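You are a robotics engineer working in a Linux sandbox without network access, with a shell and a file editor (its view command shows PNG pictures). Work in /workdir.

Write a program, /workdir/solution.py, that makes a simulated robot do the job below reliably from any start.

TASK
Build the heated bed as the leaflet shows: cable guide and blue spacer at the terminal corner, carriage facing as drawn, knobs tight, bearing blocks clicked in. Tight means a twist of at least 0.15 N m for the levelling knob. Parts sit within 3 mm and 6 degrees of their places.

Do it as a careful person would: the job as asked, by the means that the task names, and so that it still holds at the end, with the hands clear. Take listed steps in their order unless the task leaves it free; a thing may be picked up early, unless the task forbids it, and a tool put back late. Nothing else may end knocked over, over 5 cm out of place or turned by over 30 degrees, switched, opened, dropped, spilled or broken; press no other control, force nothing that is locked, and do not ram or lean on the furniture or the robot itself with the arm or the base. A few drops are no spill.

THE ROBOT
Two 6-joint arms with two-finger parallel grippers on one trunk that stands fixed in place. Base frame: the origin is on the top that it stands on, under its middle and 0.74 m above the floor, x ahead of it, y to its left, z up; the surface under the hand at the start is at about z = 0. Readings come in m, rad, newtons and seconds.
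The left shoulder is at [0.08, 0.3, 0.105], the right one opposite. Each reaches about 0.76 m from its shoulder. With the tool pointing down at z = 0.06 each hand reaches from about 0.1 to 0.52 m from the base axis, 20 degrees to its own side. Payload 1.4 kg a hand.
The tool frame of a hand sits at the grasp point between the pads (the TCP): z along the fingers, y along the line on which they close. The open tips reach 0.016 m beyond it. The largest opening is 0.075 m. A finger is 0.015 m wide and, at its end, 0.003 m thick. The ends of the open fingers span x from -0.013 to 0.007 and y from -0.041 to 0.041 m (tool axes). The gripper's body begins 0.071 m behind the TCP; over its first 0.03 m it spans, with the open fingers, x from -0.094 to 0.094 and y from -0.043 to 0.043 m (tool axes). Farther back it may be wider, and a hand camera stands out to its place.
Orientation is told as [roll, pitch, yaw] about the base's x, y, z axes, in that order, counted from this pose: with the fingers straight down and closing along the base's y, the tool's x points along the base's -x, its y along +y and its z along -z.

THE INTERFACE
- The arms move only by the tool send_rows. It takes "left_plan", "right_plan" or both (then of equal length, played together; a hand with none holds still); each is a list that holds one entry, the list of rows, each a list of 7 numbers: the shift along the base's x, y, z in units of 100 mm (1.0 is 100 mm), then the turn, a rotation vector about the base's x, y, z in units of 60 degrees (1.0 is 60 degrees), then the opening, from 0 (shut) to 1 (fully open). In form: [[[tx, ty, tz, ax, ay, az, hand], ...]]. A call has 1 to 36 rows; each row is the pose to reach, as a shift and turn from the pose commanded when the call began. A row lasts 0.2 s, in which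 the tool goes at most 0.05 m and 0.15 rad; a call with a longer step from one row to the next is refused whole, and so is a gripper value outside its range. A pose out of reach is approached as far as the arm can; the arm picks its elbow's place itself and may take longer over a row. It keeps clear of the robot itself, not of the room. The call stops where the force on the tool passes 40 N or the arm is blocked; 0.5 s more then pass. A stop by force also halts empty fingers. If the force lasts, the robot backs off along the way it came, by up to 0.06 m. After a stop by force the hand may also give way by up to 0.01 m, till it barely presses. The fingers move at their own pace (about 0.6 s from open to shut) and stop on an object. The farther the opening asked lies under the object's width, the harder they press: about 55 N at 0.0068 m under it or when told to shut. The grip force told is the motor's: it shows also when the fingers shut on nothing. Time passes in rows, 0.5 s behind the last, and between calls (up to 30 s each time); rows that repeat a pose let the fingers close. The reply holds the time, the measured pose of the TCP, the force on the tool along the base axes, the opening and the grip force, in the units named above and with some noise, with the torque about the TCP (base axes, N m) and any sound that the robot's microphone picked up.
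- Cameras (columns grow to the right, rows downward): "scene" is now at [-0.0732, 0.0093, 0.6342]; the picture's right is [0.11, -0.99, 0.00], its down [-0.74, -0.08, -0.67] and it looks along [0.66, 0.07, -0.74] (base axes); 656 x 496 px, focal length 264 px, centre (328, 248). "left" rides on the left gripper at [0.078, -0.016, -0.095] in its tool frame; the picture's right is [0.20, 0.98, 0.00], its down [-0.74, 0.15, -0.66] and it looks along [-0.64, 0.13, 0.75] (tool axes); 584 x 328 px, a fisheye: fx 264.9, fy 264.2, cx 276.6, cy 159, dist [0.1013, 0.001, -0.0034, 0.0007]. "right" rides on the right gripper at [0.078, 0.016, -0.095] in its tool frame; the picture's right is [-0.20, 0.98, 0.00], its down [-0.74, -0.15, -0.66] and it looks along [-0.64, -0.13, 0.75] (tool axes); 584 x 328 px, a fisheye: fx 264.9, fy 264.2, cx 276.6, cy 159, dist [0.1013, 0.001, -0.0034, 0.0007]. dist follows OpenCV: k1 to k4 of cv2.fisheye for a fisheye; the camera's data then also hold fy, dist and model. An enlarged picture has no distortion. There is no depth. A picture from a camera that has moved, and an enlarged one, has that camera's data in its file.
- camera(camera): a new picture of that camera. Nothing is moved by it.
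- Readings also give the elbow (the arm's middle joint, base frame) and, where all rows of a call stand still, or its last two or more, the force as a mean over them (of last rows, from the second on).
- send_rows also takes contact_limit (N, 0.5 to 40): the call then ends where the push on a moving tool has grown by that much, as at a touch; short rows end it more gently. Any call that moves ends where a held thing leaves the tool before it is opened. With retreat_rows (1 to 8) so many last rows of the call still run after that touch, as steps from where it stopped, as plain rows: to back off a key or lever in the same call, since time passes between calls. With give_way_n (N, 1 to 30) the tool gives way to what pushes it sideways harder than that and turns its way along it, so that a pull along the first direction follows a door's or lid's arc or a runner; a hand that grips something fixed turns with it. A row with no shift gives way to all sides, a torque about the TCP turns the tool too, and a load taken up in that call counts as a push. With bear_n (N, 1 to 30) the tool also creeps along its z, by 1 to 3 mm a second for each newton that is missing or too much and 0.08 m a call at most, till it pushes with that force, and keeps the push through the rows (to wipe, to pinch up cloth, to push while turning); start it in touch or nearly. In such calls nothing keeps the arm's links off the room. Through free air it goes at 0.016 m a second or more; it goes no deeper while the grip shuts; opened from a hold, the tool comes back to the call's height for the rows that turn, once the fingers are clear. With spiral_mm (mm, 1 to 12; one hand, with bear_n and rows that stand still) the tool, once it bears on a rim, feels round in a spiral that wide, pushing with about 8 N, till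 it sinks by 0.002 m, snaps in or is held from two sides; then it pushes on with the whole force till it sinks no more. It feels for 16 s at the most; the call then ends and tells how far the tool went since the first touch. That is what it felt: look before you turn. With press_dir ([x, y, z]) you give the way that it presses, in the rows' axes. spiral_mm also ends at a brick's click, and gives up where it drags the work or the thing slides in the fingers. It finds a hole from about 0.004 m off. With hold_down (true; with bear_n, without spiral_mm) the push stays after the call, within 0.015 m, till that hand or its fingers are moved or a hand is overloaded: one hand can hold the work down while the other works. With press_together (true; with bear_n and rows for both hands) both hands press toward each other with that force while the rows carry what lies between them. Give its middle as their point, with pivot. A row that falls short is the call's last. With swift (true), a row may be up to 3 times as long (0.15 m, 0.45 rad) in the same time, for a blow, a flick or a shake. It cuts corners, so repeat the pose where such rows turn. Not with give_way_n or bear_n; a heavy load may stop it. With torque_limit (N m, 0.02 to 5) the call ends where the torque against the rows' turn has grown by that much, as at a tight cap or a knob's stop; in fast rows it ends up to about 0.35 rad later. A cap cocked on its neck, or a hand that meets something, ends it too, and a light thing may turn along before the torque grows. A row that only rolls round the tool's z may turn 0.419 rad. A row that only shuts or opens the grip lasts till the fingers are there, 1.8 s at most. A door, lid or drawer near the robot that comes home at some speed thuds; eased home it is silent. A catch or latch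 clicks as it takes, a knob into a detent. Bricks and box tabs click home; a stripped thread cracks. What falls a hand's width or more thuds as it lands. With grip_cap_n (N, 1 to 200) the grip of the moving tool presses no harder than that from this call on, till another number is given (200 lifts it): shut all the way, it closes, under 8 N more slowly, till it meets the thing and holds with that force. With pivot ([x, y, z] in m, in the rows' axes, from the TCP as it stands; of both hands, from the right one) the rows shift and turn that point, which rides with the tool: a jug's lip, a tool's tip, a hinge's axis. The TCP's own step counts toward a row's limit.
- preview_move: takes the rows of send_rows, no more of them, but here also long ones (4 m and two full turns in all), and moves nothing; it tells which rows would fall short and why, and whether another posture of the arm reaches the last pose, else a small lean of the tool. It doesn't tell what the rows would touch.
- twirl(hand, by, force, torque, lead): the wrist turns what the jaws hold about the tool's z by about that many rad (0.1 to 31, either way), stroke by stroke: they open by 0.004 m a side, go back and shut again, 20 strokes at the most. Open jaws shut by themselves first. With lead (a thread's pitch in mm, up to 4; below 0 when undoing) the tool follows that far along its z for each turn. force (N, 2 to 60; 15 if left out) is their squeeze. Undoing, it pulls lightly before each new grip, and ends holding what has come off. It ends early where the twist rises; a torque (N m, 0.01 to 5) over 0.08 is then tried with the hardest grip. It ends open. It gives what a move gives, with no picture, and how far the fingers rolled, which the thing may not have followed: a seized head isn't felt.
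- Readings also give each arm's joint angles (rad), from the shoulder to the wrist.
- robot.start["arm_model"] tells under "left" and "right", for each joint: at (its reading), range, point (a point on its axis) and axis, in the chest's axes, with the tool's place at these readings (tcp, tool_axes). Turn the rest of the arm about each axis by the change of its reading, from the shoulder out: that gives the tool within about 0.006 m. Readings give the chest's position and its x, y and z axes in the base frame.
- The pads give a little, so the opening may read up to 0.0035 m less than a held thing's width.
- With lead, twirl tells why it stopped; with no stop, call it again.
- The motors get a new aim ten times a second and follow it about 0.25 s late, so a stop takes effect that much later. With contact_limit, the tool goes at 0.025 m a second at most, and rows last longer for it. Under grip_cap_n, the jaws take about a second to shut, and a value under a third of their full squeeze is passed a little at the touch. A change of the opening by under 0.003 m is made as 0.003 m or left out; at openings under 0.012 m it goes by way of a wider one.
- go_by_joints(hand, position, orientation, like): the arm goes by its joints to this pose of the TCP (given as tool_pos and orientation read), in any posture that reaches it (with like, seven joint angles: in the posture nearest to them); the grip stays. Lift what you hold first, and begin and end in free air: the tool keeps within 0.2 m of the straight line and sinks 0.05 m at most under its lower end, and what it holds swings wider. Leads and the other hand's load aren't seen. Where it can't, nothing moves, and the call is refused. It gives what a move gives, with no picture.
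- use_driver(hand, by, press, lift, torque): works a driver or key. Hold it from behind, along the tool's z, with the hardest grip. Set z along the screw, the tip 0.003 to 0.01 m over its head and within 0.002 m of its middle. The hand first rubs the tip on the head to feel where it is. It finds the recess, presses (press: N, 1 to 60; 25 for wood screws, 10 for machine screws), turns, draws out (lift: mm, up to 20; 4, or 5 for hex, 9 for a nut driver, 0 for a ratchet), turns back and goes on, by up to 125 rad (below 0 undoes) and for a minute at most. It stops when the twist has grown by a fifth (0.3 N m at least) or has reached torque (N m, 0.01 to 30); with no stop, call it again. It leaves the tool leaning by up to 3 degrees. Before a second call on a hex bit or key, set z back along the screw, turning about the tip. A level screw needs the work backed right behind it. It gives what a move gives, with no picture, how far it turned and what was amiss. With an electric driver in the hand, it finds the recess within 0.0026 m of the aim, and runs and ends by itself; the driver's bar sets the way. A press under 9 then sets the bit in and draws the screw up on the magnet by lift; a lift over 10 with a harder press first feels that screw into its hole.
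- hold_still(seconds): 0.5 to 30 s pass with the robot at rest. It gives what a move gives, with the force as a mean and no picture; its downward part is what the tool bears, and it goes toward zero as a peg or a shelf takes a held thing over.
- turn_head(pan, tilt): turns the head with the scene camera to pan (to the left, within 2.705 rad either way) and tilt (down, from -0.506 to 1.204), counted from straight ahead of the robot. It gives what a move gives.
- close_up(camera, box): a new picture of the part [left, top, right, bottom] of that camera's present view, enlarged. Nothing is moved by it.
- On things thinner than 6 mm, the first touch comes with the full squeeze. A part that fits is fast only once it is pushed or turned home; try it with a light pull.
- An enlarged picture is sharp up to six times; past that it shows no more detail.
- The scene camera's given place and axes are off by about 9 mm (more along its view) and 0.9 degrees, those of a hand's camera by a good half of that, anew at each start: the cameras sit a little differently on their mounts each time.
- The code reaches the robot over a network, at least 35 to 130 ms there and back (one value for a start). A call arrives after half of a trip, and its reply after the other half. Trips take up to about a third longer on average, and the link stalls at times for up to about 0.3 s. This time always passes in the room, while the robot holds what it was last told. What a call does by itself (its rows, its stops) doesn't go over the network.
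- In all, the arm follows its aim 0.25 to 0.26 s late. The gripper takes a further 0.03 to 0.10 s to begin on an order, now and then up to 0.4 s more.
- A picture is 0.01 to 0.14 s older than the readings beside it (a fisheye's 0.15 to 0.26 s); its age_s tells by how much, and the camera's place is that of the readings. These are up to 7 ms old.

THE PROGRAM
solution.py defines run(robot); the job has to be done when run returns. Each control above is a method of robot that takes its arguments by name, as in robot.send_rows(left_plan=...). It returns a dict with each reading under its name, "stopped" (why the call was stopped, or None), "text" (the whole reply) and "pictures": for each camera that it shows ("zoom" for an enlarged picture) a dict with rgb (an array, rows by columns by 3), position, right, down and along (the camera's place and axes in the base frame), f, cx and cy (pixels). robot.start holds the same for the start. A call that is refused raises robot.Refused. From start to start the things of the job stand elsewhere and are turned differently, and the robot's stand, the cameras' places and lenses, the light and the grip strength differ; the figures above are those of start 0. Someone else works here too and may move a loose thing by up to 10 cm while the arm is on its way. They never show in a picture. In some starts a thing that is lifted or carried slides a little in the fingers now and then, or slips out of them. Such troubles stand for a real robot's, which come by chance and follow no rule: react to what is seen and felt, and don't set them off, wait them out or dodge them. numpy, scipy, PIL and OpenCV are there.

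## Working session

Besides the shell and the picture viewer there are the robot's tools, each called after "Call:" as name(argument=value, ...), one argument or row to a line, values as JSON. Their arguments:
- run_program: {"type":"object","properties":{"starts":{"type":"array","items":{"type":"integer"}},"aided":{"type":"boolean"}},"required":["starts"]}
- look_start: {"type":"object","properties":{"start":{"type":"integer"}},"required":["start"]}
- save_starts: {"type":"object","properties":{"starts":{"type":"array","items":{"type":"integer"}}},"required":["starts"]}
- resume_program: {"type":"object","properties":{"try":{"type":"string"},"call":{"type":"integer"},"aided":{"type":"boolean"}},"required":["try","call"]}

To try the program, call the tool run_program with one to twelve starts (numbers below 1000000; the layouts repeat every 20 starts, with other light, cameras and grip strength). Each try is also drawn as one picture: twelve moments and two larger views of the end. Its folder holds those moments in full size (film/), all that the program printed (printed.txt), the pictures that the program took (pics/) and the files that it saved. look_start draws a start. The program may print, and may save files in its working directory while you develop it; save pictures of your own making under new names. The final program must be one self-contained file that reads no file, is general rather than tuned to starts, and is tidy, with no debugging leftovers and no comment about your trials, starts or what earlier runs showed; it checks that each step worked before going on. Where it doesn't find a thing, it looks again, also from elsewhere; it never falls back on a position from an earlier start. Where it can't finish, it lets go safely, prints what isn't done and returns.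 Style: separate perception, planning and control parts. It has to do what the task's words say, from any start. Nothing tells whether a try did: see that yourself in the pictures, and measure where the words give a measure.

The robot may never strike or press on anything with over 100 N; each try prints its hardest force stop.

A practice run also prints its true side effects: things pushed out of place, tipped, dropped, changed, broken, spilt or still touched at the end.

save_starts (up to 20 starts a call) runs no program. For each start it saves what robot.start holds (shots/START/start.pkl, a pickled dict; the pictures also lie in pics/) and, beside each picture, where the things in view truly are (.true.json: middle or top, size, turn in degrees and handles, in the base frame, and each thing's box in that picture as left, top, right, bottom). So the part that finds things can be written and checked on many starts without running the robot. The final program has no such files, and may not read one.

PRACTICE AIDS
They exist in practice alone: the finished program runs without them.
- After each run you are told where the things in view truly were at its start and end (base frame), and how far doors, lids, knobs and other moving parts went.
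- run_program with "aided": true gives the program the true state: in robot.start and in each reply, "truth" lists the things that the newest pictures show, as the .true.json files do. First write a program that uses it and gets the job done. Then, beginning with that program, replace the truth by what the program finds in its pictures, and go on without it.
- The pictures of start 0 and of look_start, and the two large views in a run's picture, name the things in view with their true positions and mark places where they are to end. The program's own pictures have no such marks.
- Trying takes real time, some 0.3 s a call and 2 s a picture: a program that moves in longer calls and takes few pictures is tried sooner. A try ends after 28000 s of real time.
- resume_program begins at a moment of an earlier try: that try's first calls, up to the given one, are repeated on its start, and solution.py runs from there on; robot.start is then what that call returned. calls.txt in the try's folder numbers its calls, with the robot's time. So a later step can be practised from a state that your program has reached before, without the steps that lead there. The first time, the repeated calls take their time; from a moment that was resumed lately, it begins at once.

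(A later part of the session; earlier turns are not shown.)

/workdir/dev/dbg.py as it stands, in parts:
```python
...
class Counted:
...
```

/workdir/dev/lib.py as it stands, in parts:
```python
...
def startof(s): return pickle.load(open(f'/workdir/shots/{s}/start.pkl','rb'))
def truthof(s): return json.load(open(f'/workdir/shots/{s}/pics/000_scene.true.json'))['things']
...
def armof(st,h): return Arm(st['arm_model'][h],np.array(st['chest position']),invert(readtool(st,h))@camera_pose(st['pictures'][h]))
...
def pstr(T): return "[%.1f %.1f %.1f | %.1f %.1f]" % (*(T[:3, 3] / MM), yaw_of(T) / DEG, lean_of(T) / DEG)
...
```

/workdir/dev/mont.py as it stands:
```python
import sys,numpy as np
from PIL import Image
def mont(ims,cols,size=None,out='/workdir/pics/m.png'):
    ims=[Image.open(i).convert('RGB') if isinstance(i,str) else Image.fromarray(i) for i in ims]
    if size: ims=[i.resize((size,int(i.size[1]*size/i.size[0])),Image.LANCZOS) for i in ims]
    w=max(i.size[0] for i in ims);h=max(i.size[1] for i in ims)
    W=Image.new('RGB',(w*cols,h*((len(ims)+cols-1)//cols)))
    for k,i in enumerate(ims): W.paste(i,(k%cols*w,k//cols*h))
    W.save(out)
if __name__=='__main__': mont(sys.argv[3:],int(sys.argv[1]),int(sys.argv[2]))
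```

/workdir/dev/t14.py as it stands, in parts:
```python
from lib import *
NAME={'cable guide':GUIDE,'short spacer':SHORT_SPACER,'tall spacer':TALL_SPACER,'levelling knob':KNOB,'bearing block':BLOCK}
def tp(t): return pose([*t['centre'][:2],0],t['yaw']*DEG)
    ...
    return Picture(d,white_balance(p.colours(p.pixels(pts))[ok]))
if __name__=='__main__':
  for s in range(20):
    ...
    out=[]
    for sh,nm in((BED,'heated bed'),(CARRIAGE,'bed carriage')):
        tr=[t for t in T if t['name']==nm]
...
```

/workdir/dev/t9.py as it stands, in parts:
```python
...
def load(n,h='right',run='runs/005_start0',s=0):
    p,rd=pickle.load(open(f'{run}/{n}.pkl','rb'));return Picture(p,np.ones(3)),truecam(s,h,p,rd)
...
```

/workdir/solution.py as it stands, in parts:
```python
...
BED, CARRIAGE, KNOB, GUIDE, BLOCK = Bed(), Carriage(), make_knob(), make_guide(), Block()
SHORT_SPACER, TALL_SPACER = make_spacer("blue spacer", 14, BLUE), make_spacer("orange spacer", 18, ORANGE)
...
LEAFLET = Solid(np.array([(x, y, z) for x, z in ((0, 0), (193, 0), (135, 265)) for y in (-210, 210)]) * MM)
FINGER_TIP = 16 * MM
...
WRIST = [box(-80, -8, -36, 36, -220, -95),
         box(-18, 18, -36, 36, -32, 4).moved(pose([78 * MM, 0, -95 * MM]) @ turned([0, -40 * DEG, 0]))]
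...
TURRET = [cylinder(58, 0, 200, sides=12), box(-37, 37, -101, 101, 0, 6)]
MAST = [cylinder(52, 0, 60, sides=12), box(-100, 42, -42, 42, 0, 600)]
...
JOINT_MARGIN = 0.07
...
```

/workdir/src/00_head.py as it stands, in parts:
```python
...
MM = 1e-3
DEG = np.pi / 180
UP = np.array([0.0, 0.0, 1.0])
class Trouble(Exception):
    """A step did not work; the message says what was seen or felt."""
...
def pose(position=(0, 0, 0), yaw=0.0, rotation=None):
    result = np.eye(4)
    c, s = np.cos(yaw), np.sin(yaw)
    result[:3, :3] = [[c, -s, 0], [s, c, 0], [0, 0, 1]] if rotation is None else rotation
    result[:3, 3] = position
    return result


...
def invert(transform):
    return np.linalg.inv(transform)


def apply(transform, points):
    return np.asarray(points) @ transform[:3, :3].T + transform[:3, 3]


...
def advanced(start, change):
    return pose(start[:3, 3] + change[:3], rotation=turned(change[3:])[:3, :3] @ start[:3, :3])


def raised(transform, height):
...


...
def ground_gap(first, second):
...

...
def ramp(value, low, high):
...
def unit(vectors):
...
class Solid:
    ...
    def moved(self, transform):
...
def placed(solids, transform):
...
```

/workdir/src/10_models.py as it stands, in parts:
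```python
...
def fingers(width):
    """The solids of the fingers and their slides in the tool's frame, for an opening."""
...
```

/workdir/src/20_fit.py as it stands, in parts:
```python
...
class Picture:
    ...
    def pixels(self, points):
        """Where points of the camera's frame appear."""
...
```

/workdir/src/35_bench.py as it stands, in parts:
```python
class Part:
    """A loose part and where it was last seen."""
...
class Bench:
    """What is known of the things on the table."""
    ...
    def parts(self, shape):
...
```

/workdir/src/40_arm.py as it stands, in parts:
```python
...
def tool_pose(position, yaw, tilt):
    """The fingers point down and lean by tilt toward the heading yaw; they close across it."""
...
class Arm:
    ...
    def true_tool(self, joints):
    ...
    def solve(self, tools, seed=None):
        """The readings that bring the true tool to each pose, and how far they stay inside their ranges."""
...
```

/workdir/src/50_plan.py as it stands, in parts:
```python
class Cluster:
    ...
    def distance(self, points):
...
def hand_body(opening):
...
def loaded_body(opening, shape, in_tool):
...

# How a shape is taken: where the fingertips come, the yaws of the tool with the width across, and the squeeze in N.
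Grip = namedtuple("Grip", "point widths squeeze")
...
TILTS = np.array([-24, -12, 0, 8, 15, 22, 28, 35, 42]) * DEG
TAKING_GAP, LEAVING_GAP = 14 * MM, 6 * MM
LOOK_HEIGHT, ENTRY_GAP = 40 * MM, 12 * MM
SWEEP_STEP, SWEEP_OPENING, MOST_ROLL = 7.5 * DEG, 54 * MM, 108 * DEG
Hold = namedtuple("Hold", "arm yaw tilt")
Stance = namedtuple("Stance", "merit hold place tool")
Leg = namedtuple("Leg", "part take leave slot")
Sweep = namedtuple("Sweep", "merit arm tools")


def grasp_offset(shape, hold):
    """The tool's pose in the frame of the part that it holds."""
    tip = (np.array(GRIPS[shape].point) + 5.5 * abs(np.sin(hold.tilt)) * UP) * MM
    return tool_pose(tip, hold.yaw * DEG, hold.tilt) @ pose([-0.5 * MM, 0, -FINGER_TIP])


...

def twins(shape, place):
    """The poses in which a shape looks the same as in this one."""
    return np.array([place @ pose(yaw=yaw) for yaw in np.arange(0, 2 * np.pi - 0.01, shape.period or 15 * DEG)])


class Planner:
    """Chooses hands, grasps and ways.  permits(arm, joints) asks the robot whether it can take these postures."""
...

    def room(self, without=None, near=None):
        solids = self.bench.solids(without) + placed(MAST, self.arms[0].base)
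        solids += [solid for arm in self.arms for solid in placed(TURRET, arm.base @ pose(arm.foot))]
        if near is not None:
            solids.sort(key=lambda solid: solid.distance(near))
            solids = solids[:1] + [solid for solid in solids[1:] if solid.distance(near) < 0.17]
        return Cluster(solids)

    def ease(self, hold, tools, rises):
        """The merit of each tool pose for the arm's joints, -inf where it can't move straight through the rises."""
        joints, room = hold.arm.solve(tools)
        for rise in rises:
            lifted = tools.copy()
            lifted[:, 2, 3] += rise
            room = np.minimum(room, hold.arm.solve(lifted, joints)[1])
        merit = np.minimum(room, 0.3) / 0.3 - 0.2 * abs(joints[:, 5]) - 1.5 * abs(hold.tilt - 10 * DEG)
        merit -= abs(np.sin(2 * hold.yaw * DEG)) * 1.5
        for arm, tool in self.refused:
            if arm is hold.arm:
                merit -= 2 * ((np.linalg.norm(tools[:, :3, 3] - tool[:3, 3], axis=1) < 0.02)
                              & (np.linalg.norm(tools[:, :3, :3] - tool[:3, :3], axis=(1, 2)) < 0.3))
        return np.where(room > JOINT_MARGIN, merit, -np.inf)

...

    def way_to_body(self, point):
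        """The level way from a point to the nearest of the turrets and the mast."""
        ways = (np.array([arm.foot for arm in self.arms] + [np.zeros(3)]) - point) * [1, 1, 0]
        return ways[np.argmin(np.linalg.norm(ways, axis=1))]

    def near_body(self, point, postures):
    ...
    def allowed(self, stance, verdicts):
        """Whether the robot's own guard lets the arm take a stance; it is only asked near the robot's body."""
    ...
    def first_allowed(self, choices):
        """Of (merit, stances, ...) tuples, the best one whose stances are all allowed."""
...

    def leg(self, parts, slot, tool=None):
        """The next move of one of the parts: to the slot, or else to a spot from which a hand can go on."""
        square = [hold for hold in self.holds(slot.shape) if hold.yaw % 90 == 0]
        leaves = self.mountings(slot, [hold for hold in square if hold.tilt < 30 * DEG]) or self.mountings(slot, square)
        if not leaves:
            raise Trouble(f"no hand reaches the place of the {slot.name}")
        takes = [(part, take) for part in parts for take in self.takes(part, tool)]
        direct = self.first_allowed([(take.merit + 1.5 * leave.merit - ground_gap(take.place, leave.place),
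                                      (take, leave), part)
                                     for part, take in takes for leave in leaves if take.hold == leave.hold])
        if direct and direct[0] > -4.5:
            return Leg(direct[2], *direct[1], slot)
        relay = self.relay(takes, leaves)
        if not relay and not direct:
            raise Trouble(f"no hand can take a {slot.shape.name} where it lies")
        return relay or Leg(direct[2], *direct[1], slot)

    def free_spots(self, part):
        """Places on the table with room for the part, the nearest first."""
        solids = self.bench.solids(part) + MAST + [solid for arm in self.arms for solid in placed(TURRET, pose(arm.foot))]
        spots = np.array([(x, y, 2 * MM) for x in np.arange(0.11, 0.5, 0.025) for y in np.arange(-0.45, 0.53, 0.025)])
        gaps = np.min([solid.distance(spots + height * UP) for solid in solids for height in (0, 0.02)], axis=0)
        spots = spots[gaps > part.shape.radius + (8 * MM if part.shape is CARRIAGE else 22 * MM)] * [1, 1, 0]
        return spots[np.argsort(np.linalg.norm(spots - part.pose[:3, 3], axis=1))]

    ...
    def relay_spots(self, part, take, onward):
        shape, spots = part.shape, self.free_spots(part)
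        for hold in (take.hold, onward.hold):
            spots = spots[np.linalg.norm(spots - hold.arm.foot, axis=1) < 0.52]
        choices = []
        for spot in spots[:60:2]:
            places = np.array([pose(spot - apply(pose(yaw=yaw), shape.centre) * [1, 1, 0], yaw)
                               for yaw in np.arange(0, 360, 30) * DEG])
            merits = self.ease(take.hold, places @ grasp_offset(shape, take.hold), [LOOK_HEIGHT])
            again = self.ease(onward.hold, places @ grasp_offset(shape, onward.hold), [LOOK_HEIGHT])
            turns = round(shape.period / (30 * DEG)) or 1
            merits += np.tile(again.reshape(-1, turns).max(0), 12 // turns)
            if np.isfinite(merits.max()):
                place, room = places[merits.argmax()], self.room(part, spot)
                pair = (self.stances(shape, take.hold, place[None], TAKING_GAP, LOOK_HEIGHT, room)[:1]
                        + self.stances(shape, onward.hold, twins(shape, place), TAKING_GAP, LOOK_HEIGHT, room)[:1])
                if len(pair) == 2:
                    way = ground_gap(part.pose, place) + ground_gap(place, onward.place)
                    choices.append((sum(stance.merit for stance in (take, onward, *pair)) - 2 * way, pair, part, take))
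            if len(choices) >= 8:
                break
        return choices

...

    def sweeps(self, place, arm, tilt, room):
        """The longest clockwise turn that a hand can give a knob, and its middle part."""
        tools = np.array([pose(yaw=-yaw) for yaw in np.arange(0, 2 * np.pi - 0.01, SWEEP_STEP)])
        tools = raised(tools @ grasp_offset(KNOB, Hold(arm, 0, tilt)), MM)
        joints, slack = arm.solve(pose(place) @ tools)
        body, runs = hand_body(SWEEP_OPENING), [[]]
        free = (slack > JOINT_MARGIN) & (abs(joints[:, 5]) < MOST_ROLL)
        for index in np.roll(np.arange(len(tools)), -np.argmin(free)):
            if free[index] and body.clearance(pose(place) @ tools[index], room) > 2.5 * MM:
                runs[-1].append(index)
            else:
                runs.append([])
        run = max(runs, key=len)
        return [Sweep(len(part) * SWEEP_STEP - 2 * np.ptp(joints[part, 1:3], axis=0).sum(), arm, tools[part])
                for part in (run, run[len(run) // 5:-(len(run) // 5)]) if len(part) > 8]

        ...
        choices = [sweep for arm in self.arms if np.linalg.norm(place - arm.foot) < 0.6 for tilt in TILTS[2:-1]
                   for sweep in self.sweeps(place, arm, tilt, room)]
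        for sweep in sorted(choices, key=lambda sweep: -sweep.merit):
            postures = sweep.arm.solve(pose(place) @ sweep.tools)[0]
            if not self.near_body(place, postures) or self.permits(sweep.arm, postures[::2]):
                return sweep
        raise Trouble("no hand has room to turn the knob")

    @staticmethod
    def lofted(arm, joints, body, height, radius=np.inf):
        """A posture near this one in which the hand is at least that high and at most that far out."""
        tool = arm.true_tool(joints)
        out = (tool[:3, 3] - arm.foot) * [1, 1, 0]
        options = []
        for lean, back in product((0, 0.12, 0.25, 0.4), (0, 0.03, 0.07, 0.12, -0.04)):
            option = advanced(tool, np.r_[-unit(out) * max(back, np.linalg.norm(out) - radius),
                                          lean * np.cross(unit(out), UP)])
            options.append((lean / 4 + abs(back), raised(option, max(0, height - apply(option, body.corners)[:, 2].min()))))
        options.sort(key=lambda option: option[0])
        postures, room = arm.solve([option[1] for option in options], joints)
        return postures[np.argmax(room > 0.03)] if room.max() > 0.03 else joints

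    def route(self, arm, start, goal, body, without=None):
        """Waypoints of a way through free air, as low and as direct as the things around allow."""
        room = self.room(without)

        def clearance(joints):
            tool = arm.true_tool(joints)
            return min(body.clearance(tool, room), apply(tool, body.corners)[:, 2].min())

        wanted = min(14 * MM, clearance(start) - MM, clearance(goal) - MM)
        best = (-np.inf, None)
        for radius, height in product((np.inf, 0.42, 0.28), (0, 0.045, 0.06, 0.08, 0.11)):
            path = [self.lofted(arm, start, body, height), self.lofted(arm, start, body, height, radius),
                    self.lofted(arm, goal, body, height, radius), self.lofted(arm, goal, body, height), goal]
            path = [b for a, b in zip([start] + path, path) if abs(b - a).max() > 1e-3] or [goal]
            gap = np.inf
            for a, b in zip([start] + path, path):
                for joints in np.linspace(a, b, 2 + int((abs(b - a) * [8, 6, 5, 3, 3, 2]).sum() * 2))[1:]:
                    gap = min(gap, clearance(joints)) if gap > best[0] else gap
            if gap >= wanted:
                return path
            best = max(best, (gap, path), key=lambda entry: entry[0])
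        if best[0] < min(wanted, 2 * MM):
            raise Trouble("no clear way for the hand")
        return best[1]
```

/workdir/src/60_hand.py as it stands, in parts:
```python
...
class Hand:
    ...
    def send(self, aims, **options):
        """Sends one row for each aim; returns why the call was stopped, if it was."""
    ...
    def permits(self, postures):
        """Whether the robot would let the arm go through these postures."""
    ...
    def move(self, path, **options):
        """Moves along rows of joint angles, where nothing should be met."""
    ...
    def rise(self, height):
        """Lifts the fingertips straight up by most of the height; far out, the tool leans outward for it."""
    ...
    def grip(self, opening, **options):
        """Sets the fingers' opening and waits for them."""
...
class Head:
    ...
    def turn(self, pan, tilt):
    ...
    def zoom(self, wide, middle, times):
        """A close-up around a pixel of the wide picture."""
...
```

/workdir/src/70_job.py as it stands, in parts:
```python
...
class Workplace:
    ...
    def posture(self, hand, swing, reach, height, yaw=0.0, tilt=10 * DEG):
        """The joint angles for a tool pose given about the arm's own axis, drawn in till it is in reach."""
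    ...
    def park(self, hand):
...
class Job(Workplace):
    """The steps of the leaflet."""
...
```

```bash
cd /workdir && cat > dev/ed.py <<'EOF'
def edit(p, *pairs):
    p='/workdir/src/'+p
    s=open(p).read()
    for a,b in pairs:
        assert s.count(a)==1,(p,s.count(a),a)
        s=s.replace(a,b)
    open(p,'w').write(s)
def between(p,a,b,new):
    p='/workdir/src/'+p
    s=open(p).read();assert s.count(a)==1,(s.count(a),a);i=s.index(a);j=s.index(b,i+1) if b else len(s)
    open(p,'w').write(s[:i]+new+s[j:])
EOF
cd dev && python3 - <<'EOF'
from ed import *
between('50_plan.py','# How a shape is taken','TAKING_GAP, LEAVING_GAP =','''# How a shape is taken: where the fingertips come, the yaws of the tool with the width across (mm), the squeeze (N).
# The spare yaws hold less well, and only serve to move a part to a better spot.
Grip = namedtuple("Grip", "point widths spare squeeze")
GRIPS = {
    GUIDE: Grip((0, 19.5, 5), {90: 18, -90: 18}, {0: 13, 180: 13, 50: 22, -50: 22, 130: 22, -130: 22}, 20),
    SHORT_SPACER: Grip((0, 0, 4), {0: 16}, {}, 4),
    TALL_SPACER: Grip((0, 0, 5.5), {0: 16}, {}, 4),
    CARRIAGE: Grip((0, 0, 11), {90: 16, -90: 16}, {}, 50),
    KNOB: Grip((0, 0, 3.5), {0: 40}, {}, 25),
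    BLOCK: Grip((0, 0, 11), {0: 32, 90: 22}, {22: 38, -22: 38, 45: 39, -45: 39}, 40),
}
TILTS = np.array([-35, -24, -12, 0, 8, 15, 22, 28, 35, 42, 50]) * DEG
''')
between('50_plan.py','def grasp_offset(','def twins(','''def is_spare(shape, hold):
    return hold.yaw in GRIPS[shape].spare


def grasp_offset(shape, hold):
    """The tool's pose in the frame of the part that it holds."""
    tip = (np.array(GRIPS[shape].point) + (5.5 * abs(np.sin(hold.tilt)) + 2.5 * is_spare(shape, hold)) * UP) * MM
    return tool_pose(tip, hold.yaw * DEG, hold.tilt) @ pose([-0.5 * MM, 0, -FINGER_TIP])


def grip_width(shape, hold):
    return {**GRIPS[shape].widths, **GRIPS[shape].spare}[hold.yaw] * MM


''')
between('50_plan.py','    def ease(','    def way_to_body','''    def refuse(self, stance):
        """Makes a stance in which something went wrong less welcome."""
        self.refused.append(stance)

    def distrust(self, arm, tools):
        """How often something went wrong in poses like each of these."""
        return sum((np.linalg.norm(tools[:, :3, 3] - stance.tool[:3, 3], axis=1) < 0.02)
                   & (np.linalg.norm(tools[:, :3, :3] - stance.tool[:3, :3], axis=(1, 2)) < 0.3)
                   for stance in self.refused if stance.hold.arm is arm) + np.zeros(len(tools))

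    def ease(self, shape, hold, places, rise):
        """The merit of having the part at each place in this hold, -inf where the arm can't lift it by rise."""
        tools = places @ grasp_offset(shape, hold)
        joints, room = hold.arm.solve(tools)
        room = np.minimum(room, hold.arm.solve(raised(tools, rise), joints)[1])
        merit = np.minimum(room, 0.3) / 0.3 - 0.2 * abs(joints[:, 5]) - 1.5 * abs(hold.tilt - 10 * DEG)
        merit -= 1.5 * is_spare(shape, hold) + self.distrust(hold.arm, tools)
        return np.where(room > JOINT_MARGIN, merit, -np.inf)

    def stances(self, shape, hold, places, gap, rise, room):
        """The best few ways to have the part at one of the places in this hold, the best first."""
        if ground_gap(places[0], pose(hold.arm.foot)) > 0.72:
            return []
        merits = self.ease(shape, hold, places, rise)
        body, found = hand_body(grip_width(shape, hold) + gap), []
        behind_tips = body.corners[body.corners[:, 2] < 0]
        for index in np.argsort(-merits)[:np.isfinite(merits).sum()]:
            if len(found) >= 3 and found[2].merit >= merits[index]:
                break
            tool = places[index] @ grasp_offset(shape, hold)
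            clearance = min(body.clearance(tool, room), body.clearance(raised(tool, rise), room),
                            apply(tool, behind_tips)[:, 2].min())
            if clearance > 1.5 * MM:
                found.append(Stance(merits[index] - 2 * ramp(clearance, 8 * MM, 0), hold, places[index], tool))
                found.sort(key=lambda stance: -stance.merit)
        return found

    def holds(self, shape, spare=False):
        yaws = [*GRIPS[shape].widths, *(GRIPS[shape].spare if spare else ())]
        return [Hold(arm, yaw, tilt) for arm in self.arms for yaw in yaws for tilt in TILTS]

    def takes(self, part, holds, places):
        """The ways to take a part in the holds, as one of the twins of its pose."""
        room = self.room(part, part.pose[:3, 3])
        return [stance for hold in holds
                for stance in self.stances(part.shape, hold, places, TAKING_GAP, LOOK_HEIGHT / 2, room)]

    def mountings(self, slot):
        """The ways to have a part in its slot, with the tool near upright if that can be done."""
        seat = self.bench.bed @ slot.seat
        room = self.room(slot, seat[:3, 3])
        stances = [stance for hold in self.holds(slot.shape) for stance in
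                   self.stances(slot.shape, hold, twins(slot.shape, seat), LEAVING_GAP, slot.entry + ENTRY_GAP, room)]
        if not stances:
            raise Trouble(f"no hand reaches the place of the {slot.name}")
        return [stance for stance in stances if abs(stance.hold.tilt) < 30 * DEG] or stances

''')
between('50_plan.py','    def leg(self','    def free_spots','''    def leg(self, parts, slot):
        """The next move of one of the parts: to the slot, or else to a spot from which a hand can go on."""
        leaves = self.mountings(slot)
        takes = [(part, take) for part in parts
                 for take in self.takes(part, self.holds(part.shape, spare=True), twins(part.shape, part.pose))]
        direct = self.first_allowed([(take.merit + 1.5 * leave.merit - ground_gap(take.place, leave.place),
                                      (take, leave), part)
                                     for part, take in takes for leave in leaves if take.hold == leave.hold])
        if direct and direct[0] > -4.5:
            return Leg(direct[2], *direct[1], slot)
        relay = self.relay(takes, leaves)
        if not relay and not direct:
            raise Trouble(f"no hand can take a {slot.shape.name} where it lies")
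        return relay or Leg(direct[2], *direct[1], slot)

    def amended(self, leg):
        """The leg for where its part has turned out to lie, or None if its hold does not serve there."""
        places = twins(leg.part.shape, leg.part.pose)
        nearest = np.argmin(np.linalg.norm(places - leg.take.place, axis=(1, 2)))
        for take in self.takes(leg.part, [leg.take.hold], places[[nearest]]):
            if take.merit > leg.take.merit - 1 and self.allowed(take, {}):
                return leg._replace(take=take)
        return None

    def visit(self, slot):
        """The best way to have an empty hand at a slot."""
        best = self.first_allowed([(stance.merit, [stance]) for stance in self.mountings(slot)])
        if not best:
            raise Trouble(f"no hand reaches the place of the {slot.name}")
        return best[1][0]

''')
edit('50_plan.py',
('''            merits = self.ease(take.hold, places @ grasp_offset(shape, take.hold), [LOOK_HEIGHT])
            again = self.ease(onward.hold, places @ grasp_offset(shape, onward.hold), [LOOK_HEIGHT])
''','''            merits, again = (self.ease(shape, stance.hold, places, LOOK_HEIGHT) for stance in (take, onward))
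'''),
('''        solids = self.bench.solids(part) + MAST + [solid for arm in self.arms for solid in placed(TURRET, pose(arm.foot))]
''','''        solids = self.obstacles(part)
'''),
('''    def room(self, without=None, near=None):
        solids = self.bench.solids(without) + placed(MAST, self.arms[0].base)
        solids += [solid for arm in self.arms for solid in placed(TURRET, arm.base @ pose(arm.foot))]
''','''    def obstacles(self, without):
        turrets = [solid for arm in self.arms for solid in placed(TURRET, arm.base @ pose(arm.foot))]
        return self.bench.solids(without) + placed(MAST, self.arms[0].base) + turrets

    def room(self, without=None, near=None):
        solids = self.obstacles(without)
'''))
between('50_plan.py','    def sweeps(','    @staticmethod','''    def sweeps(self, place, hold, room):
        """The longest clockwise turn that a hand can give a knob, and its middle part."""
        tools = np.array([pose(yaw=-yaw) for yaw in np.arange(0, 2 * np.pi - 0.01, SWEEP_STEP)])
        tools = raised(tools @ grasp_offset(KNOB, hold), MM)
        joints, slack = hold.arm.solve(pose(place) @ tools)
        body, runs = hand_body(SWEEP_OPENING), [[]]
        free = (slack > JOINT_MARGIN) & (abs(joints[:, 5]) < MOST_ROLL)
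        for index in np.roll(np.arange(len(tools)), -np.argmin(free)):
            if free[index] and body.clearance(pose(place) @ tools[index], room) > 2.5 * MM:
                runs[-1].append(index)
            else:
                runs.append([])
        run = max(runs, key=len)
        return [Sweep(len(part) * SWEEP_STEP - 2 * np.ptp(joints[part, 1:3], axis=0).sum()
                      - self.distrust(hold.arm, pose(place) @ tools[part[:1]])[0], hold, tools[part])
                for part in (run, run[len(run) // 5:-(len(run) // 5)]) if len(part) > 6]

    def sweep(self, slot, place):
        """How to turn the knob of a slot: tool poses about it, far apart in yaw but close in the heavy joints."""
        room = self.room(slot, place)
        choices = [sweep for hold in self.holds(KNOB) if -15 * DEG < hold.tilt < 45 * DEG
                   for sweep in self.sweeps(place, hold, room)]
        for sweep in sorted(choices, key=lambda sweep: -sweep.merit):
            postures = sweep.hold.arm.solve(pose(place) @ sweep.tools)[0]
            if not self.near_body(place, postures) or self.permits(sweep.hold.arm, postures[::2]):
                return sweep
        raise Trouble(f"no hand has room to turn the {slot.name}")

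''')
edit('50_plan.py',('"merit arm tools"','"merit hold tools"'))
between('50_plan.py','    @staticmethod',None,'''    @staticmethod
    def lofted(arm, joints, body, height, radius=np.inf):
        """A posture near this one in which the hand is at least that high and at most that far out."""
        tool = arm.true_tool(joints)
        out = (tool[:3, 3] - arm.foot) * [1, 1, 0]
        changes = sorted(product((0, 0.12, 0.25, 0.4), (0, 0.03, 0.07, 0.12, -0.04)), key=lambda c: c[0] / 4 + abs(c[1]))
        tools = [advanced(tool, np.r_[-unit(out) * max(back, np.linalg.norm(out) - radius),
                                      lean * np.cross(unit(out), UP)]) for lean, back in changes]
        tools = [raised(tool, max(0, height - apply(tool, body.corners)[:, 2].min())) for tool in tools]
        postures, room = arm.solve(tools, joints)
        return postures[np.argmax(room > 0.03)] if room.max() > 0.03 else joints

    def ways(self, arm, start, goal, body):
        """Ways between two postures: first the low and direct ones, then ones by way of a random posture."""
        lofted = partial(self.lofted, arm, body=body)
        for radius, height in product((np.inf, 0.42, 0.28), (0, 0.045, 0.06, 0.08, 0.11)):
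            ends = [lofted(joints, height=height, radius=radius) for joints in (start, goal)]
            yield [lofted(start, height=height), *ends, lofted(goal, height=height), goal]
        random = np.random.default_rng(0)
        for _ in range(60):
            ends = [lofted(joints, height=random.uniform(0.045, 0.11)) for joints in (start, goal)]
            via = ends[0] + (ends[1] - ends[0]) * random.uniform(-0.2, 1.2, 6)
            via = np.clip(via + random.normal(0, [0.1, 0.2, 0.2, 0.1, 0, 0.4]), *(arm.limits + [0.1, -0.1]).T)
            yield [ends[0], lofted(via, height=0.06, radius=0.48), ends[1], goal]

    def route(self, arm, start, goal, body, without=None):
        """Waypoints of a way through free air, as low and as direct as the things around allow."""
        room = self.room(without)

        def clearance(joints):
            tool = arm.true_tool(joints)
            return min(body.clearance(tool, room), apply(tool, body.corners)[:, 2].min())

        wanted = min(14 * MM, clearance(start) - MM, clearance(goal) - MM)
        best = (-np.inf, None)
        for tried, path in enumerate(self.ways(arm, start, goal, body)):
            path = [b for a, b in zip([start] + path, path) if abs(b - a).max() > 1e-3] or [goal]
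            gap = np.inf
            for a, b in zip([start] + path, path):
                for joints in np.linspace(a, b, 2 + int((abs(b - a) * [8, 6, 5, 3, 3, 2]).sum() * 2))[1:]:
                    gap = min(gap, clearance(joints)) if gap > best[0] else gap
            best = max(best, (gap, path), key=lambda entry: entry[0])
            if best[0] >= (wanted if tried < 14 else min(wanted, 8 * MM)):
                break
        if best[0] < min(wanted, 2 * MM):
            raise Trouble("no clear way for the hand")
        return best[1]
''')
EOF
cat > t16.py <<'EOF'
from t14 import *
NAME['bed carriage']=CARRIAGE
def benchof(s):
    T=truthof(s);b=Bench()
    for t in T:
        if t['name']=='heated bed': b.bed=tp(t)
        elif t['name']=='leaflet': b.leaflet=tp(t)@pose(yaw=90*DEG)@pose([-.0965,0,0])
        else: b.loose.append(Part(NAME[t['name']],tp(t)@pose([0,-.0085*(t['name']=='cable guide'),0])))
    return b
if __name__=='__main__':
  for s in map(int,sys.argv[1:]):
    st=startof(s);b=benchof(s);arms=[armof(st,h) for h in('right','left')];P=Planner(b,arms,lambda a,j:True);out=[];t0=time.time()
    for step in b.steps:
        for slot in sorted(step,key=lambda sl:-(b.bed@sl.seat)[1,3]):
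            for k in range(4):
                if not b.parts(slot.shape): out.append('none');break
                try: leg=P.leg(b.parts(slot.shape),slot)
                except Trouble as e: out.append('!!'+str(e));break
                A=leg.take.hold.arm
                o='%s%s:%s%.0f'%('' if leg.slot else '>',slot.name[:2],'RL'[arms.index(A)],leg.take.hold.tilt/DEG)
                if min(leg.take.merit,leg.leave.merit)<-.8: o+='(%.1f,%.1f)'%(leg.take.merit,leg.leave.merit)
                if is_spare(slot.shape,leg.take.hold): o+='s'
                out.append(o)
                q=A.solve([raised(leg.take.tool,.02),raised(leg.leave.tool,(slot.entry if leg.slot else 0)+.012)])[0]
                try: path=P.route(A,q[0],q[1],loaded_body(.02,slot.shape,invert(grasp_offset(slot.shape,leg.take.hold))),leg.part)
                except Trouble as e: out[-1]+='!!route'
                if leg.slot: b.loose.remove(leg.part);b.mounted.append(slot);break
                leg.part.pose=leg.leave.place
    print(s,'%.0fs'%(time.time()-t0),*out,flush=True)
EOF
(python3 t16.py 0 1 2 3 4 5 6 7 8 9 > /tmp/a.txt & python3 t16.py 10 11 12 13 14 15 16 17 18 19 > /tmp/b.txt; wait); cat /tmp/a.txt /tmp/b.txt
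```

```text
0 73s ca:L8 bl:L15 or:L15 or:R8 or:R15 >ca:L8 ca:L8 kn:L22 >kn:R8 kn:L8 kn:R8 kn:R15 be:R22 >be:R42 be:L8 >be:R50 be:R15
1 62s ca:L15 >bl:R-24 bl:L15 or:L15 or:R8 or:R15 ca:L8 kn:R22 >kn:R8 kn:L8 kn:R8 kn:R15 be:R15 be:R28 be:R28
2 66s ca:L15 bl:L15 or:L8 or:L8 or:L8 >ca:L8 ca:L8 kn:L8 kn:L15 kn:R15 kn:R28 be:L8 >be:R15 be:L8 >be:R50 be:L8
3 44s ca:R-24(-0.1,-1.5) bl:R28(0.4,-1.4) or:L15 or:R8 or:R8 >ca:L8 ca:L8 kn:R22 kn:R28 kn:R8 kn:R8 be:R15 be:R15 be:R22
4 40s ca:R8 bl:R8 or:R8 or:R15 or:R8 ca:L15 kn:R8 kn:R15 kn:R8 none be:R8 be:R8 be:R15
5 48s ca:L8 bl:L22 or:L8 or:R8 or:R15 ca:L8 kn:L28 kn:L28 kn:R8 kn:R15 be:R28 be:R28 be:R22
6 42s ca:R22 bl:R22 or:L15 or:R8 or:R15 >ca:L0 ca:L8 kn:L15 kn:L28 kn:R8 kn:R8 be:R15 be:R15 be:R8
7 45s >ca:R8 ca:L8 none or:R15 or:R8 or:R8 >ca:L8 ca:L8 kn:R28 kn:R15 kn:R8 kn:R8 be:R22 be:R15 be:R28
8 41s ca:R-24(-0.7,-1.6) bl:R28(0.1,-1.5) or:R15 or:R8 or:R8 ca:L8 kn:L15 kn:R28 kn:R8 kn:R8 be:R15 be:R15 be:R15
9 67s >ca:R8 ca:L15 >bl:R8 bl:L15 or:R22 or:R28 or:R8 ca:L8 >kn:R8 kn:L8 kn:R15 kn:R28 kn:R8 be:R28 be:R22 >be:R50(-1.7,-1.6)s be:R15
10 65s ca:L15 bl:L28 or:L22 or:L28 or:R8 ca:L8 >kn:R8 kn:L8 kn:R28 kn:R28 kn:R8 >be:R15 be:L8 be:R28 >be:R50 be:R22
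11 38s ca:L22 bl:R22 or:R8 or:R8 or:R0 ca:L-24(-0.4,-0.9) kn:R15 kn:R8 kn:R15 none be:R8 be:R8 !!no hand can take a bearing block where it lies
12 81s ca:L-12(-0.4,-1.0) bl:L22(0.3,-0.8) or:L8 or:L22 or:R22 ca:L8 kn:L15 kn:L22 kn:L28 kn:R15 >be:R22 be:L8 >be:R22 be:L8 >be:R28 be:L8
13 53s >ca:R8 ca:L8 >bl:R8 bl:L15 or:R15 or:R15 or:R8 ca:L8 kn:L15 kn:R15 kn:R15 kn:R8 be:R22 be:R28 be:R28
14 61s >ca:R8 ca:L8 >bl:R-35(-1.8,-0.9) bl:L8 or:L8 or:R8 or:R8 ca:L8 kn:R28 kn:R28 kn:R8 kn:R8 be:R15 be:R28 >be:R42 be:R8
15 50s ca:L8 bl:R8 or:L15 or:L28 or:L28 ca:L8 >kn:R8 kn:L8 >kn:R8 kn:L15 kn:R8 kn:R28 be:L28 be:R28 be:R28
16 45s ca:R22(0.5,-0.9) bl:R22(0.7,-1.6) or:L8 or:R22 or:R8 >ca:L8 ca:L8 kn:L15 kn:L28 kn:R22 kn:R8 be:R28(0.4,-0.9) be:R15 be:R28
17 55s ca:L15 bl:L15 or:L8 or:R8 or:R22 ca:L8 kn:L8 >kn:R8 kn:L8 kn:R8 kn:R22 be:L22 be:L28 be:R28
18 55s ca:L8 bl:R8 or:L8 or:L15 or:R28 ca:L8 kn:R28(0.5,-0.9) >kn:R8 kn:L22 kn:R8 kn:R28 be:R28(0.4,-1.1) be:R22 >be:R50(-0.9,-0.1) be:L15
19 45s >ca:R42(-1.2,-0.0) ca:L8 bl:R15 or:L15 or:R8 or:R8 ca:L8 kn:R15 kn:R28 kn:R8 kn:R8 be:R8 be:R8 be:R28
```

```bash
cd /workdir/dev && python3 - <<'EOF'
from t16 import *
for s in range(20):
    b=benchof(s)
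    print(s,pstr(b.leaflet),[(pstr(p.pose),'%.0f'%(LEAFLET.moved(b.leaflet).distance(p.pose[:3,3]+.001*UP)/MM),'r%.2f'%np.linalg.norm(p.pose[:2,3]-[.08,-.3])) for p in b.loose if p.pose[0,3]>.52])
EOF
```

```text
0 [522.5 90.0 0.0 | 0.0 0.0] [('[563.0 -173.0 0.0 | 79.0 0.0]', '53', 'r0.50'), ('[610.0 -293.0 0.0 | 43.0 0.0]', '173', 'r0.53')]
1 [574.5 54.3 0.0 | 1.0 0.0] [('[529.0 -302.0 0.0 | -161.0 0.0]', '145', 'r0.45'), ('[535.0 -92.0 0.0 | -96.0 0.0]', '38', 'r0.50'), ('[541.0 -213.0 0.0 | 153.0 0.0]', '57', 'r0.47')]
2 [481.7 172.3 0.0 | 4.0 0.0] [('[546.0 -92.0 0.0 | -94.0 0.0]', '58', 'r0.51')]
3 [494.5 64.3 0.0 | 1.0 0.0] [('[555.0 -288.0 0.0 | 76.0 0.0]', '143', 'r0.48')]
4 [557.7 6.3 0.0 | 4.0 0.0] [('[537.0 -237.0 0.0 | -77.0 0.0]', '34', 'r0.46')]
5 [534.7 181.9 0.0 | 9.0 0.0] [('[537.0 -70.0 0.0 | 84.0 0.0]', '39', 'r0.51'), ('[529.0 -188.0 0.0 | -159.0 0.0]', '154', 'r0.46')]
6 [506.6 0.4 0.0 | -2.0 0.0] []
7 [531.6 10.6 0.0 | 2.0 0.0] [('[608.0 -283.0 0.0 | -4.0 0.0]', '86', 'r0.53')]
8 [495.0 77.2 0.0 | 10.0 0.0] [('[524.0 -184.0 0.0 | 41.0 0.0]', '52', 'r0.46')]
9 [547.9 118.4 0.0 | -5.0 0.0] [('[621.0 -143.0 0.0 | -174.0 0.0]', '44', 'r0.56')]
10 [572.5 40.0 0.0 | 0.0 0.0] [('[638.0 -231.0 0.0 | 103.0 0.0]', '61', 'r0.56')]
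11 [522.5 -60.0 0.0 | 0.0 0.0] [('[634.0 -323.0 0.0 | 151.0 0.0]', '53', 'r0.55')]
12 [557.5 94.7 0.0 | -1.0 0.0] []
13 [561.5 31.0 0.0 | 0.0 0.0] [('[535.0 -217.0 0.0 | 21.0 0.0]', '38', 'r0.46'), ('[589.0 -321.0 0.0 | 165.0 0.0]', '142', 'r0.51')]
14 [551.5 94.0 0.0 | 0.0 0.0] [('[617.0 -171.0 0.0 | -42.0 0.0]', '55', 'r0.55'), ('[574.0 -275.0 0.0 | 155.0 0.0]', '159', 'r0.49'), ('[525.0 -352.0 0.0 | -30.0 0.0]', '236', 'r0.45')]
15 [573.5 64.0 0.0 | 0.0 0.0] [('[559.0 -300.0 0.0 | 123.0 0.0]', '154', 'r0.48')]
16 [486.5 50.3 0.0 | 1.0 0.0] []
17 [510.6 167.6 0.0 | 2.0 0.0] [('[562.0 -209.0 0.0 | 164.0 0.0]', '168', 'r0.49')]
18 [570.5 32.0 0.0 | 0.0 0.0] [('[564.0 -301.0 0.0 | 91.0 0.0]', '123', 'r0.48'), ('[522.0 -108.0 0.0 | -6.0 0.0]', '44', 'r0.48'), ('[619.0 -229.0 0.0 | -179.0 0.0]', '51', 'r0.54')]
19 [511.6 -34.4 0.0 | 2.0 0.0] [('[530.0 -297.0 0.0 | -26.0 0.0]', '53', 'r0.45')]
```

View /workdir/shots/11/pics/000_scene.png

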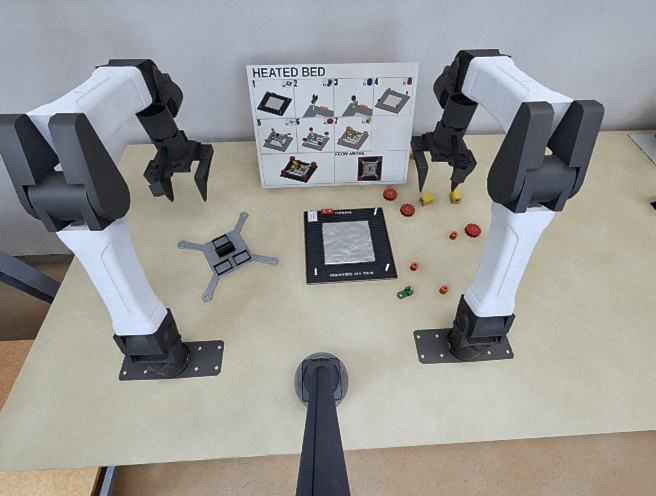

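```bash
cd /workdir && cat > dev/x17.py <<'EOF'


def run(robot):
    job = Job(Counted(robot))
    hand = job.hands[0]
    job.park(job.hands[1])
    job.head.turn(0, 0.9)
    k = 0
    for pos, yaw, tilt in (((0.40, -0.02, 0.2), 0, 45), ((0.36, -0.05, 0.2), 80, 0), ((0.33, -0.02, 0.2), 0, -20)):
        hand.move(hand.arm.postures([tool_pose(pos, yaw * DEG, tilt * DEG)]), hold=2)
        for w in (0.075, 0.035):
            hand.grip(w)
            hand.send([hand.aim] * 3)
            wide = job.head.wide()
            mid = wide.pixels(apply(invert(wide.read_pose), apply(hand.tool, [-0.03, 0, -0.07])))
            close = job.head.zoom(wide, mid, 2.5)
            pickle.dump((close.rgb.clip(0, 255).astype("u1"), close.f, close.middle, close.read_pose, hand.tool, hand.width), open("g%d.pkl" % k, "wb"))
            k += 1
EOF
python3 dev/build.py dev/x17.py
```

```text
2231 lines
```

Call:
run_program(
  starts=[0],
)

```text
start 0: the program crashed; ended at 11 s after 11 calls; force stops 0; side effects: none; picture: runs/041_start0/film.png
truly, at the start (base frame, m): heated bed middle [0.337, 0.079, 0.017], turned -98.0 degrees; cable guide middle [0.261, -0.076, 0.009], turned -102.0 degrees; short spacer middle [0.184, -0.162, 0.007], turned -26.0 degrees; tall spacer middle [0.236, -0.205, 0.009], turned 34.0 degrees; tall spacer middle [0.212, -0.121, 0.009], turned -67.0 degrees; tall spacer middle [0.301, -0.198, 0.009], turned 10.0 degrees; bed carriage middle [0.301, 0.373, 0.014], turned 91.0 degrees; levelling knob middle [0.306, -0.289, 0.007], turned -72.0 degrees; levelling knob middle [0.456, -0.113, 0.007], turned -100.0 degrees; levelling knob middle [0.389, -0.098, 0.007], turned -151.0 degrees; levelling knob middle [0.384, -0.204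, 0.007], turned 29.0 degrees; bearing block middle [0.496, -0.182, 0.013], turned 165.0 degrees; bearing block middle [0.563, -0.173, 0.013], turned 79.0 degrees; bearing block middle [0.61, -0.293, 0.013], turned 43.0 degrees; leaflet middle [0.619, 0.09, 0.133], turned -90.0 degrees
truly, at the end (base frame, m): heated bed middle [0.337, 0.079, 0.017], turned -98.0 degrees; cable guide middle [0.261, -0.076, 0.009], turned -102.0 degrees; short spacer middle [0.184, -0.162, 0.007], turned -26.0 degrees; tall spacer middle [0.236, -0.205, 0.009], turned 34.0 degrees; tall spacer middle [0.212, -0.121, 0.009], turned -67.0 degrees; tall spacer middle [0.301, -0.198, 0.009], turned 10.0 degrees; bed carriage middle [0.301, 0.373, 0.014], turned 91.0 degrees; levelling knob middle [0.306, -0.289, 0.007], turned -72.0 degrees; levelling knob middle [0.456, -0.113, 0.007], turned -100.0 degrees; levelling knob middle [0.389, -0.098, 0.007], turned -151.0 degrees; levelling knob middle [0.384, -0.204, 0.007], turned 29.0 degrees; bearing block middle [0.496, -0.182, 0.013], turned 165.0 degrees; bearing block middle [0.563, -0.173, 0.013], turned 79.0 degrees; bearing block middle [0.61, -0.293, 0.013], turned 43.0 degrees; leaflet middle [0.619, 0.09, 0.133], turned -90.0 degrees
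Traceback (most recent call last):
  File "solution.py", line 2221, in run
    hand.move(hand.arm.postures([tool_pose(pos, yaw * DEG, tilt * DEG)]), hold=2)
              ~~~~~~~~~~~~~~~~~^^^^^^^^^^^^^^^^^^^^^^^^^^^^^^^^^^^^^^^^^
  File "solution.py", line 969, in postures
    raise Trouble("a pose is out of the arm's reach")
<run_path>.Trouble: a pose is out of the arm's reach
```

```bash
cd /workdir && sed -i 's/((0.36, -0.05, 0.2), 80, 0), ((0.33, -0.02, 0.2), 0, -20)/((0.33, -0.08, 0.12), 90, 5), ((0.30, -0.05, 0.11), 0, 0)/' dev/x17.py && python3 dev/build.py dev/x17.py
```

```text
2231 lines
```

Call:
run_program(
  starts=[0],
  aided=true,
)

```text
start 0: the program ran to its end; ended at 28 s after 29 calls; force stops 0; side effects: none; picture: runs/042_start0/film.png
truly, at the start (base frame, m): heated bed middle [0.337, 0.079, 0.017], turned -98.0 degrees; cable guide middle [0.261, -0.076, 0.009], turned -102.0 degrees; short spacer middle [0.184, -0.162, 0.007], turned -26.0 degrees; tall spacer middle [0.236, -0.205, 0.009], turned 34.0 degrees; tall spacer middle [0.212, -0.121, 0.009], turned -67.0 degrees; tall spacer middle [0.301, -0.198, 0.009], turned 10.0 degrees; bed carriage middle [0.301, 0.373, 0.014], turned 91.0 degrees; levelling knob middle [0.306, -0.289, 0.007], turned -72.0 degrees; levelling knob middle [0.456, -0.113, 0.007], turned -100.0 degrees; levelling knob middle [0.389, -0.098, 0.007], turned -151.0 degrees; levelling knob middle [0.384, -0.204, 0.007], turned 29.0 degrees; bearing block middle [0.496, -0.182, 0.013], turned 165.0 degrees; bearing block middle [0.563, -0.173, 0.013], turned 79.0 degrees; bearing block middle [0.61, -0.293, 0.013], turned 43.0 degrees; leaflet middle [0.619, 0.09, 0.133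], turned -90.0 degrees
truly, at the end (base frame, m): heated bed middle [0.337, 0.079, 0.017], turned -98.0 degrees; cable guide middle [0.261, -0.076, 0.009], turned -102.0 degrees; short spacer middle [0.184, -0.162, 0.007], turned -26.0 degrees; tall spacer middle [0.236, -0.205, 0.009], turned 34.0 degrees; tall spacer middle [0.212, -0.121, 0.009], turned -67.0 degrees; tall spacer middle [0.301, -0.198, 0.009], turned 10.0 degrees; bed carriage middle [0.301, 0.373, 0.014], turned 91.0 degrees; levelling knob middle [0.306, -0.289, 0.007], turned -72.0 degrees; levelling knob middle [0.456, -0.113, 0.007], turned -100.0 degrees; levelling knob middle [0.389, -0.098, 0.007], turned -151.0 degrees; levelling knob middle [0.384, -0.204, 0.007], turned 29.0 degrees; bearing block middle [0.496, -0.182, 0.013], turned 165.0 degrees; bearing block middle [0.563, -0.173, 0.013], turned 79.0 degrees; bearing block middle [0.61, -0.293, 0.013], turned 43.0 degrees; leaflet middle [0.619, 0.09, 0.133], turned -90.0 degrees
```

```bash
cd /workdir/dev && cat > t21.py <<'EOF'
from lib import *
from PIL import Image
import os
fs=[]
for k in range(6):
    im,f,mid,cam,tool,w=pickle.load(open('/workdir/runs/042_start0/g%d.pkl'%k,'rb'));im=im.copy()
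    T=invert(cam)@tool
    px=lambda p:f*p[:,:2]/p[:,2:]+mid
    tips=px(apply(T,[[0,w/2,.016],[0,-w/2,.016]]))
    for s in fingers(w)+WRIST:
        h=cv2.convexHull(px(apply(T,s.corners)).astype('f4')).round().astype('i4')
        cv2.polylines(im,[h],True,(255,0,0),1)
    Image.fromarray(im).save('/tmp/o%d.png'%k);fs.append('/tmp/o%d.png'%k)
os.system('cd /workdir && python3 dev/mont.py 2 700 '+' '.join(fs))
EOF
python3 t21.py
```

```text
(no output)
```

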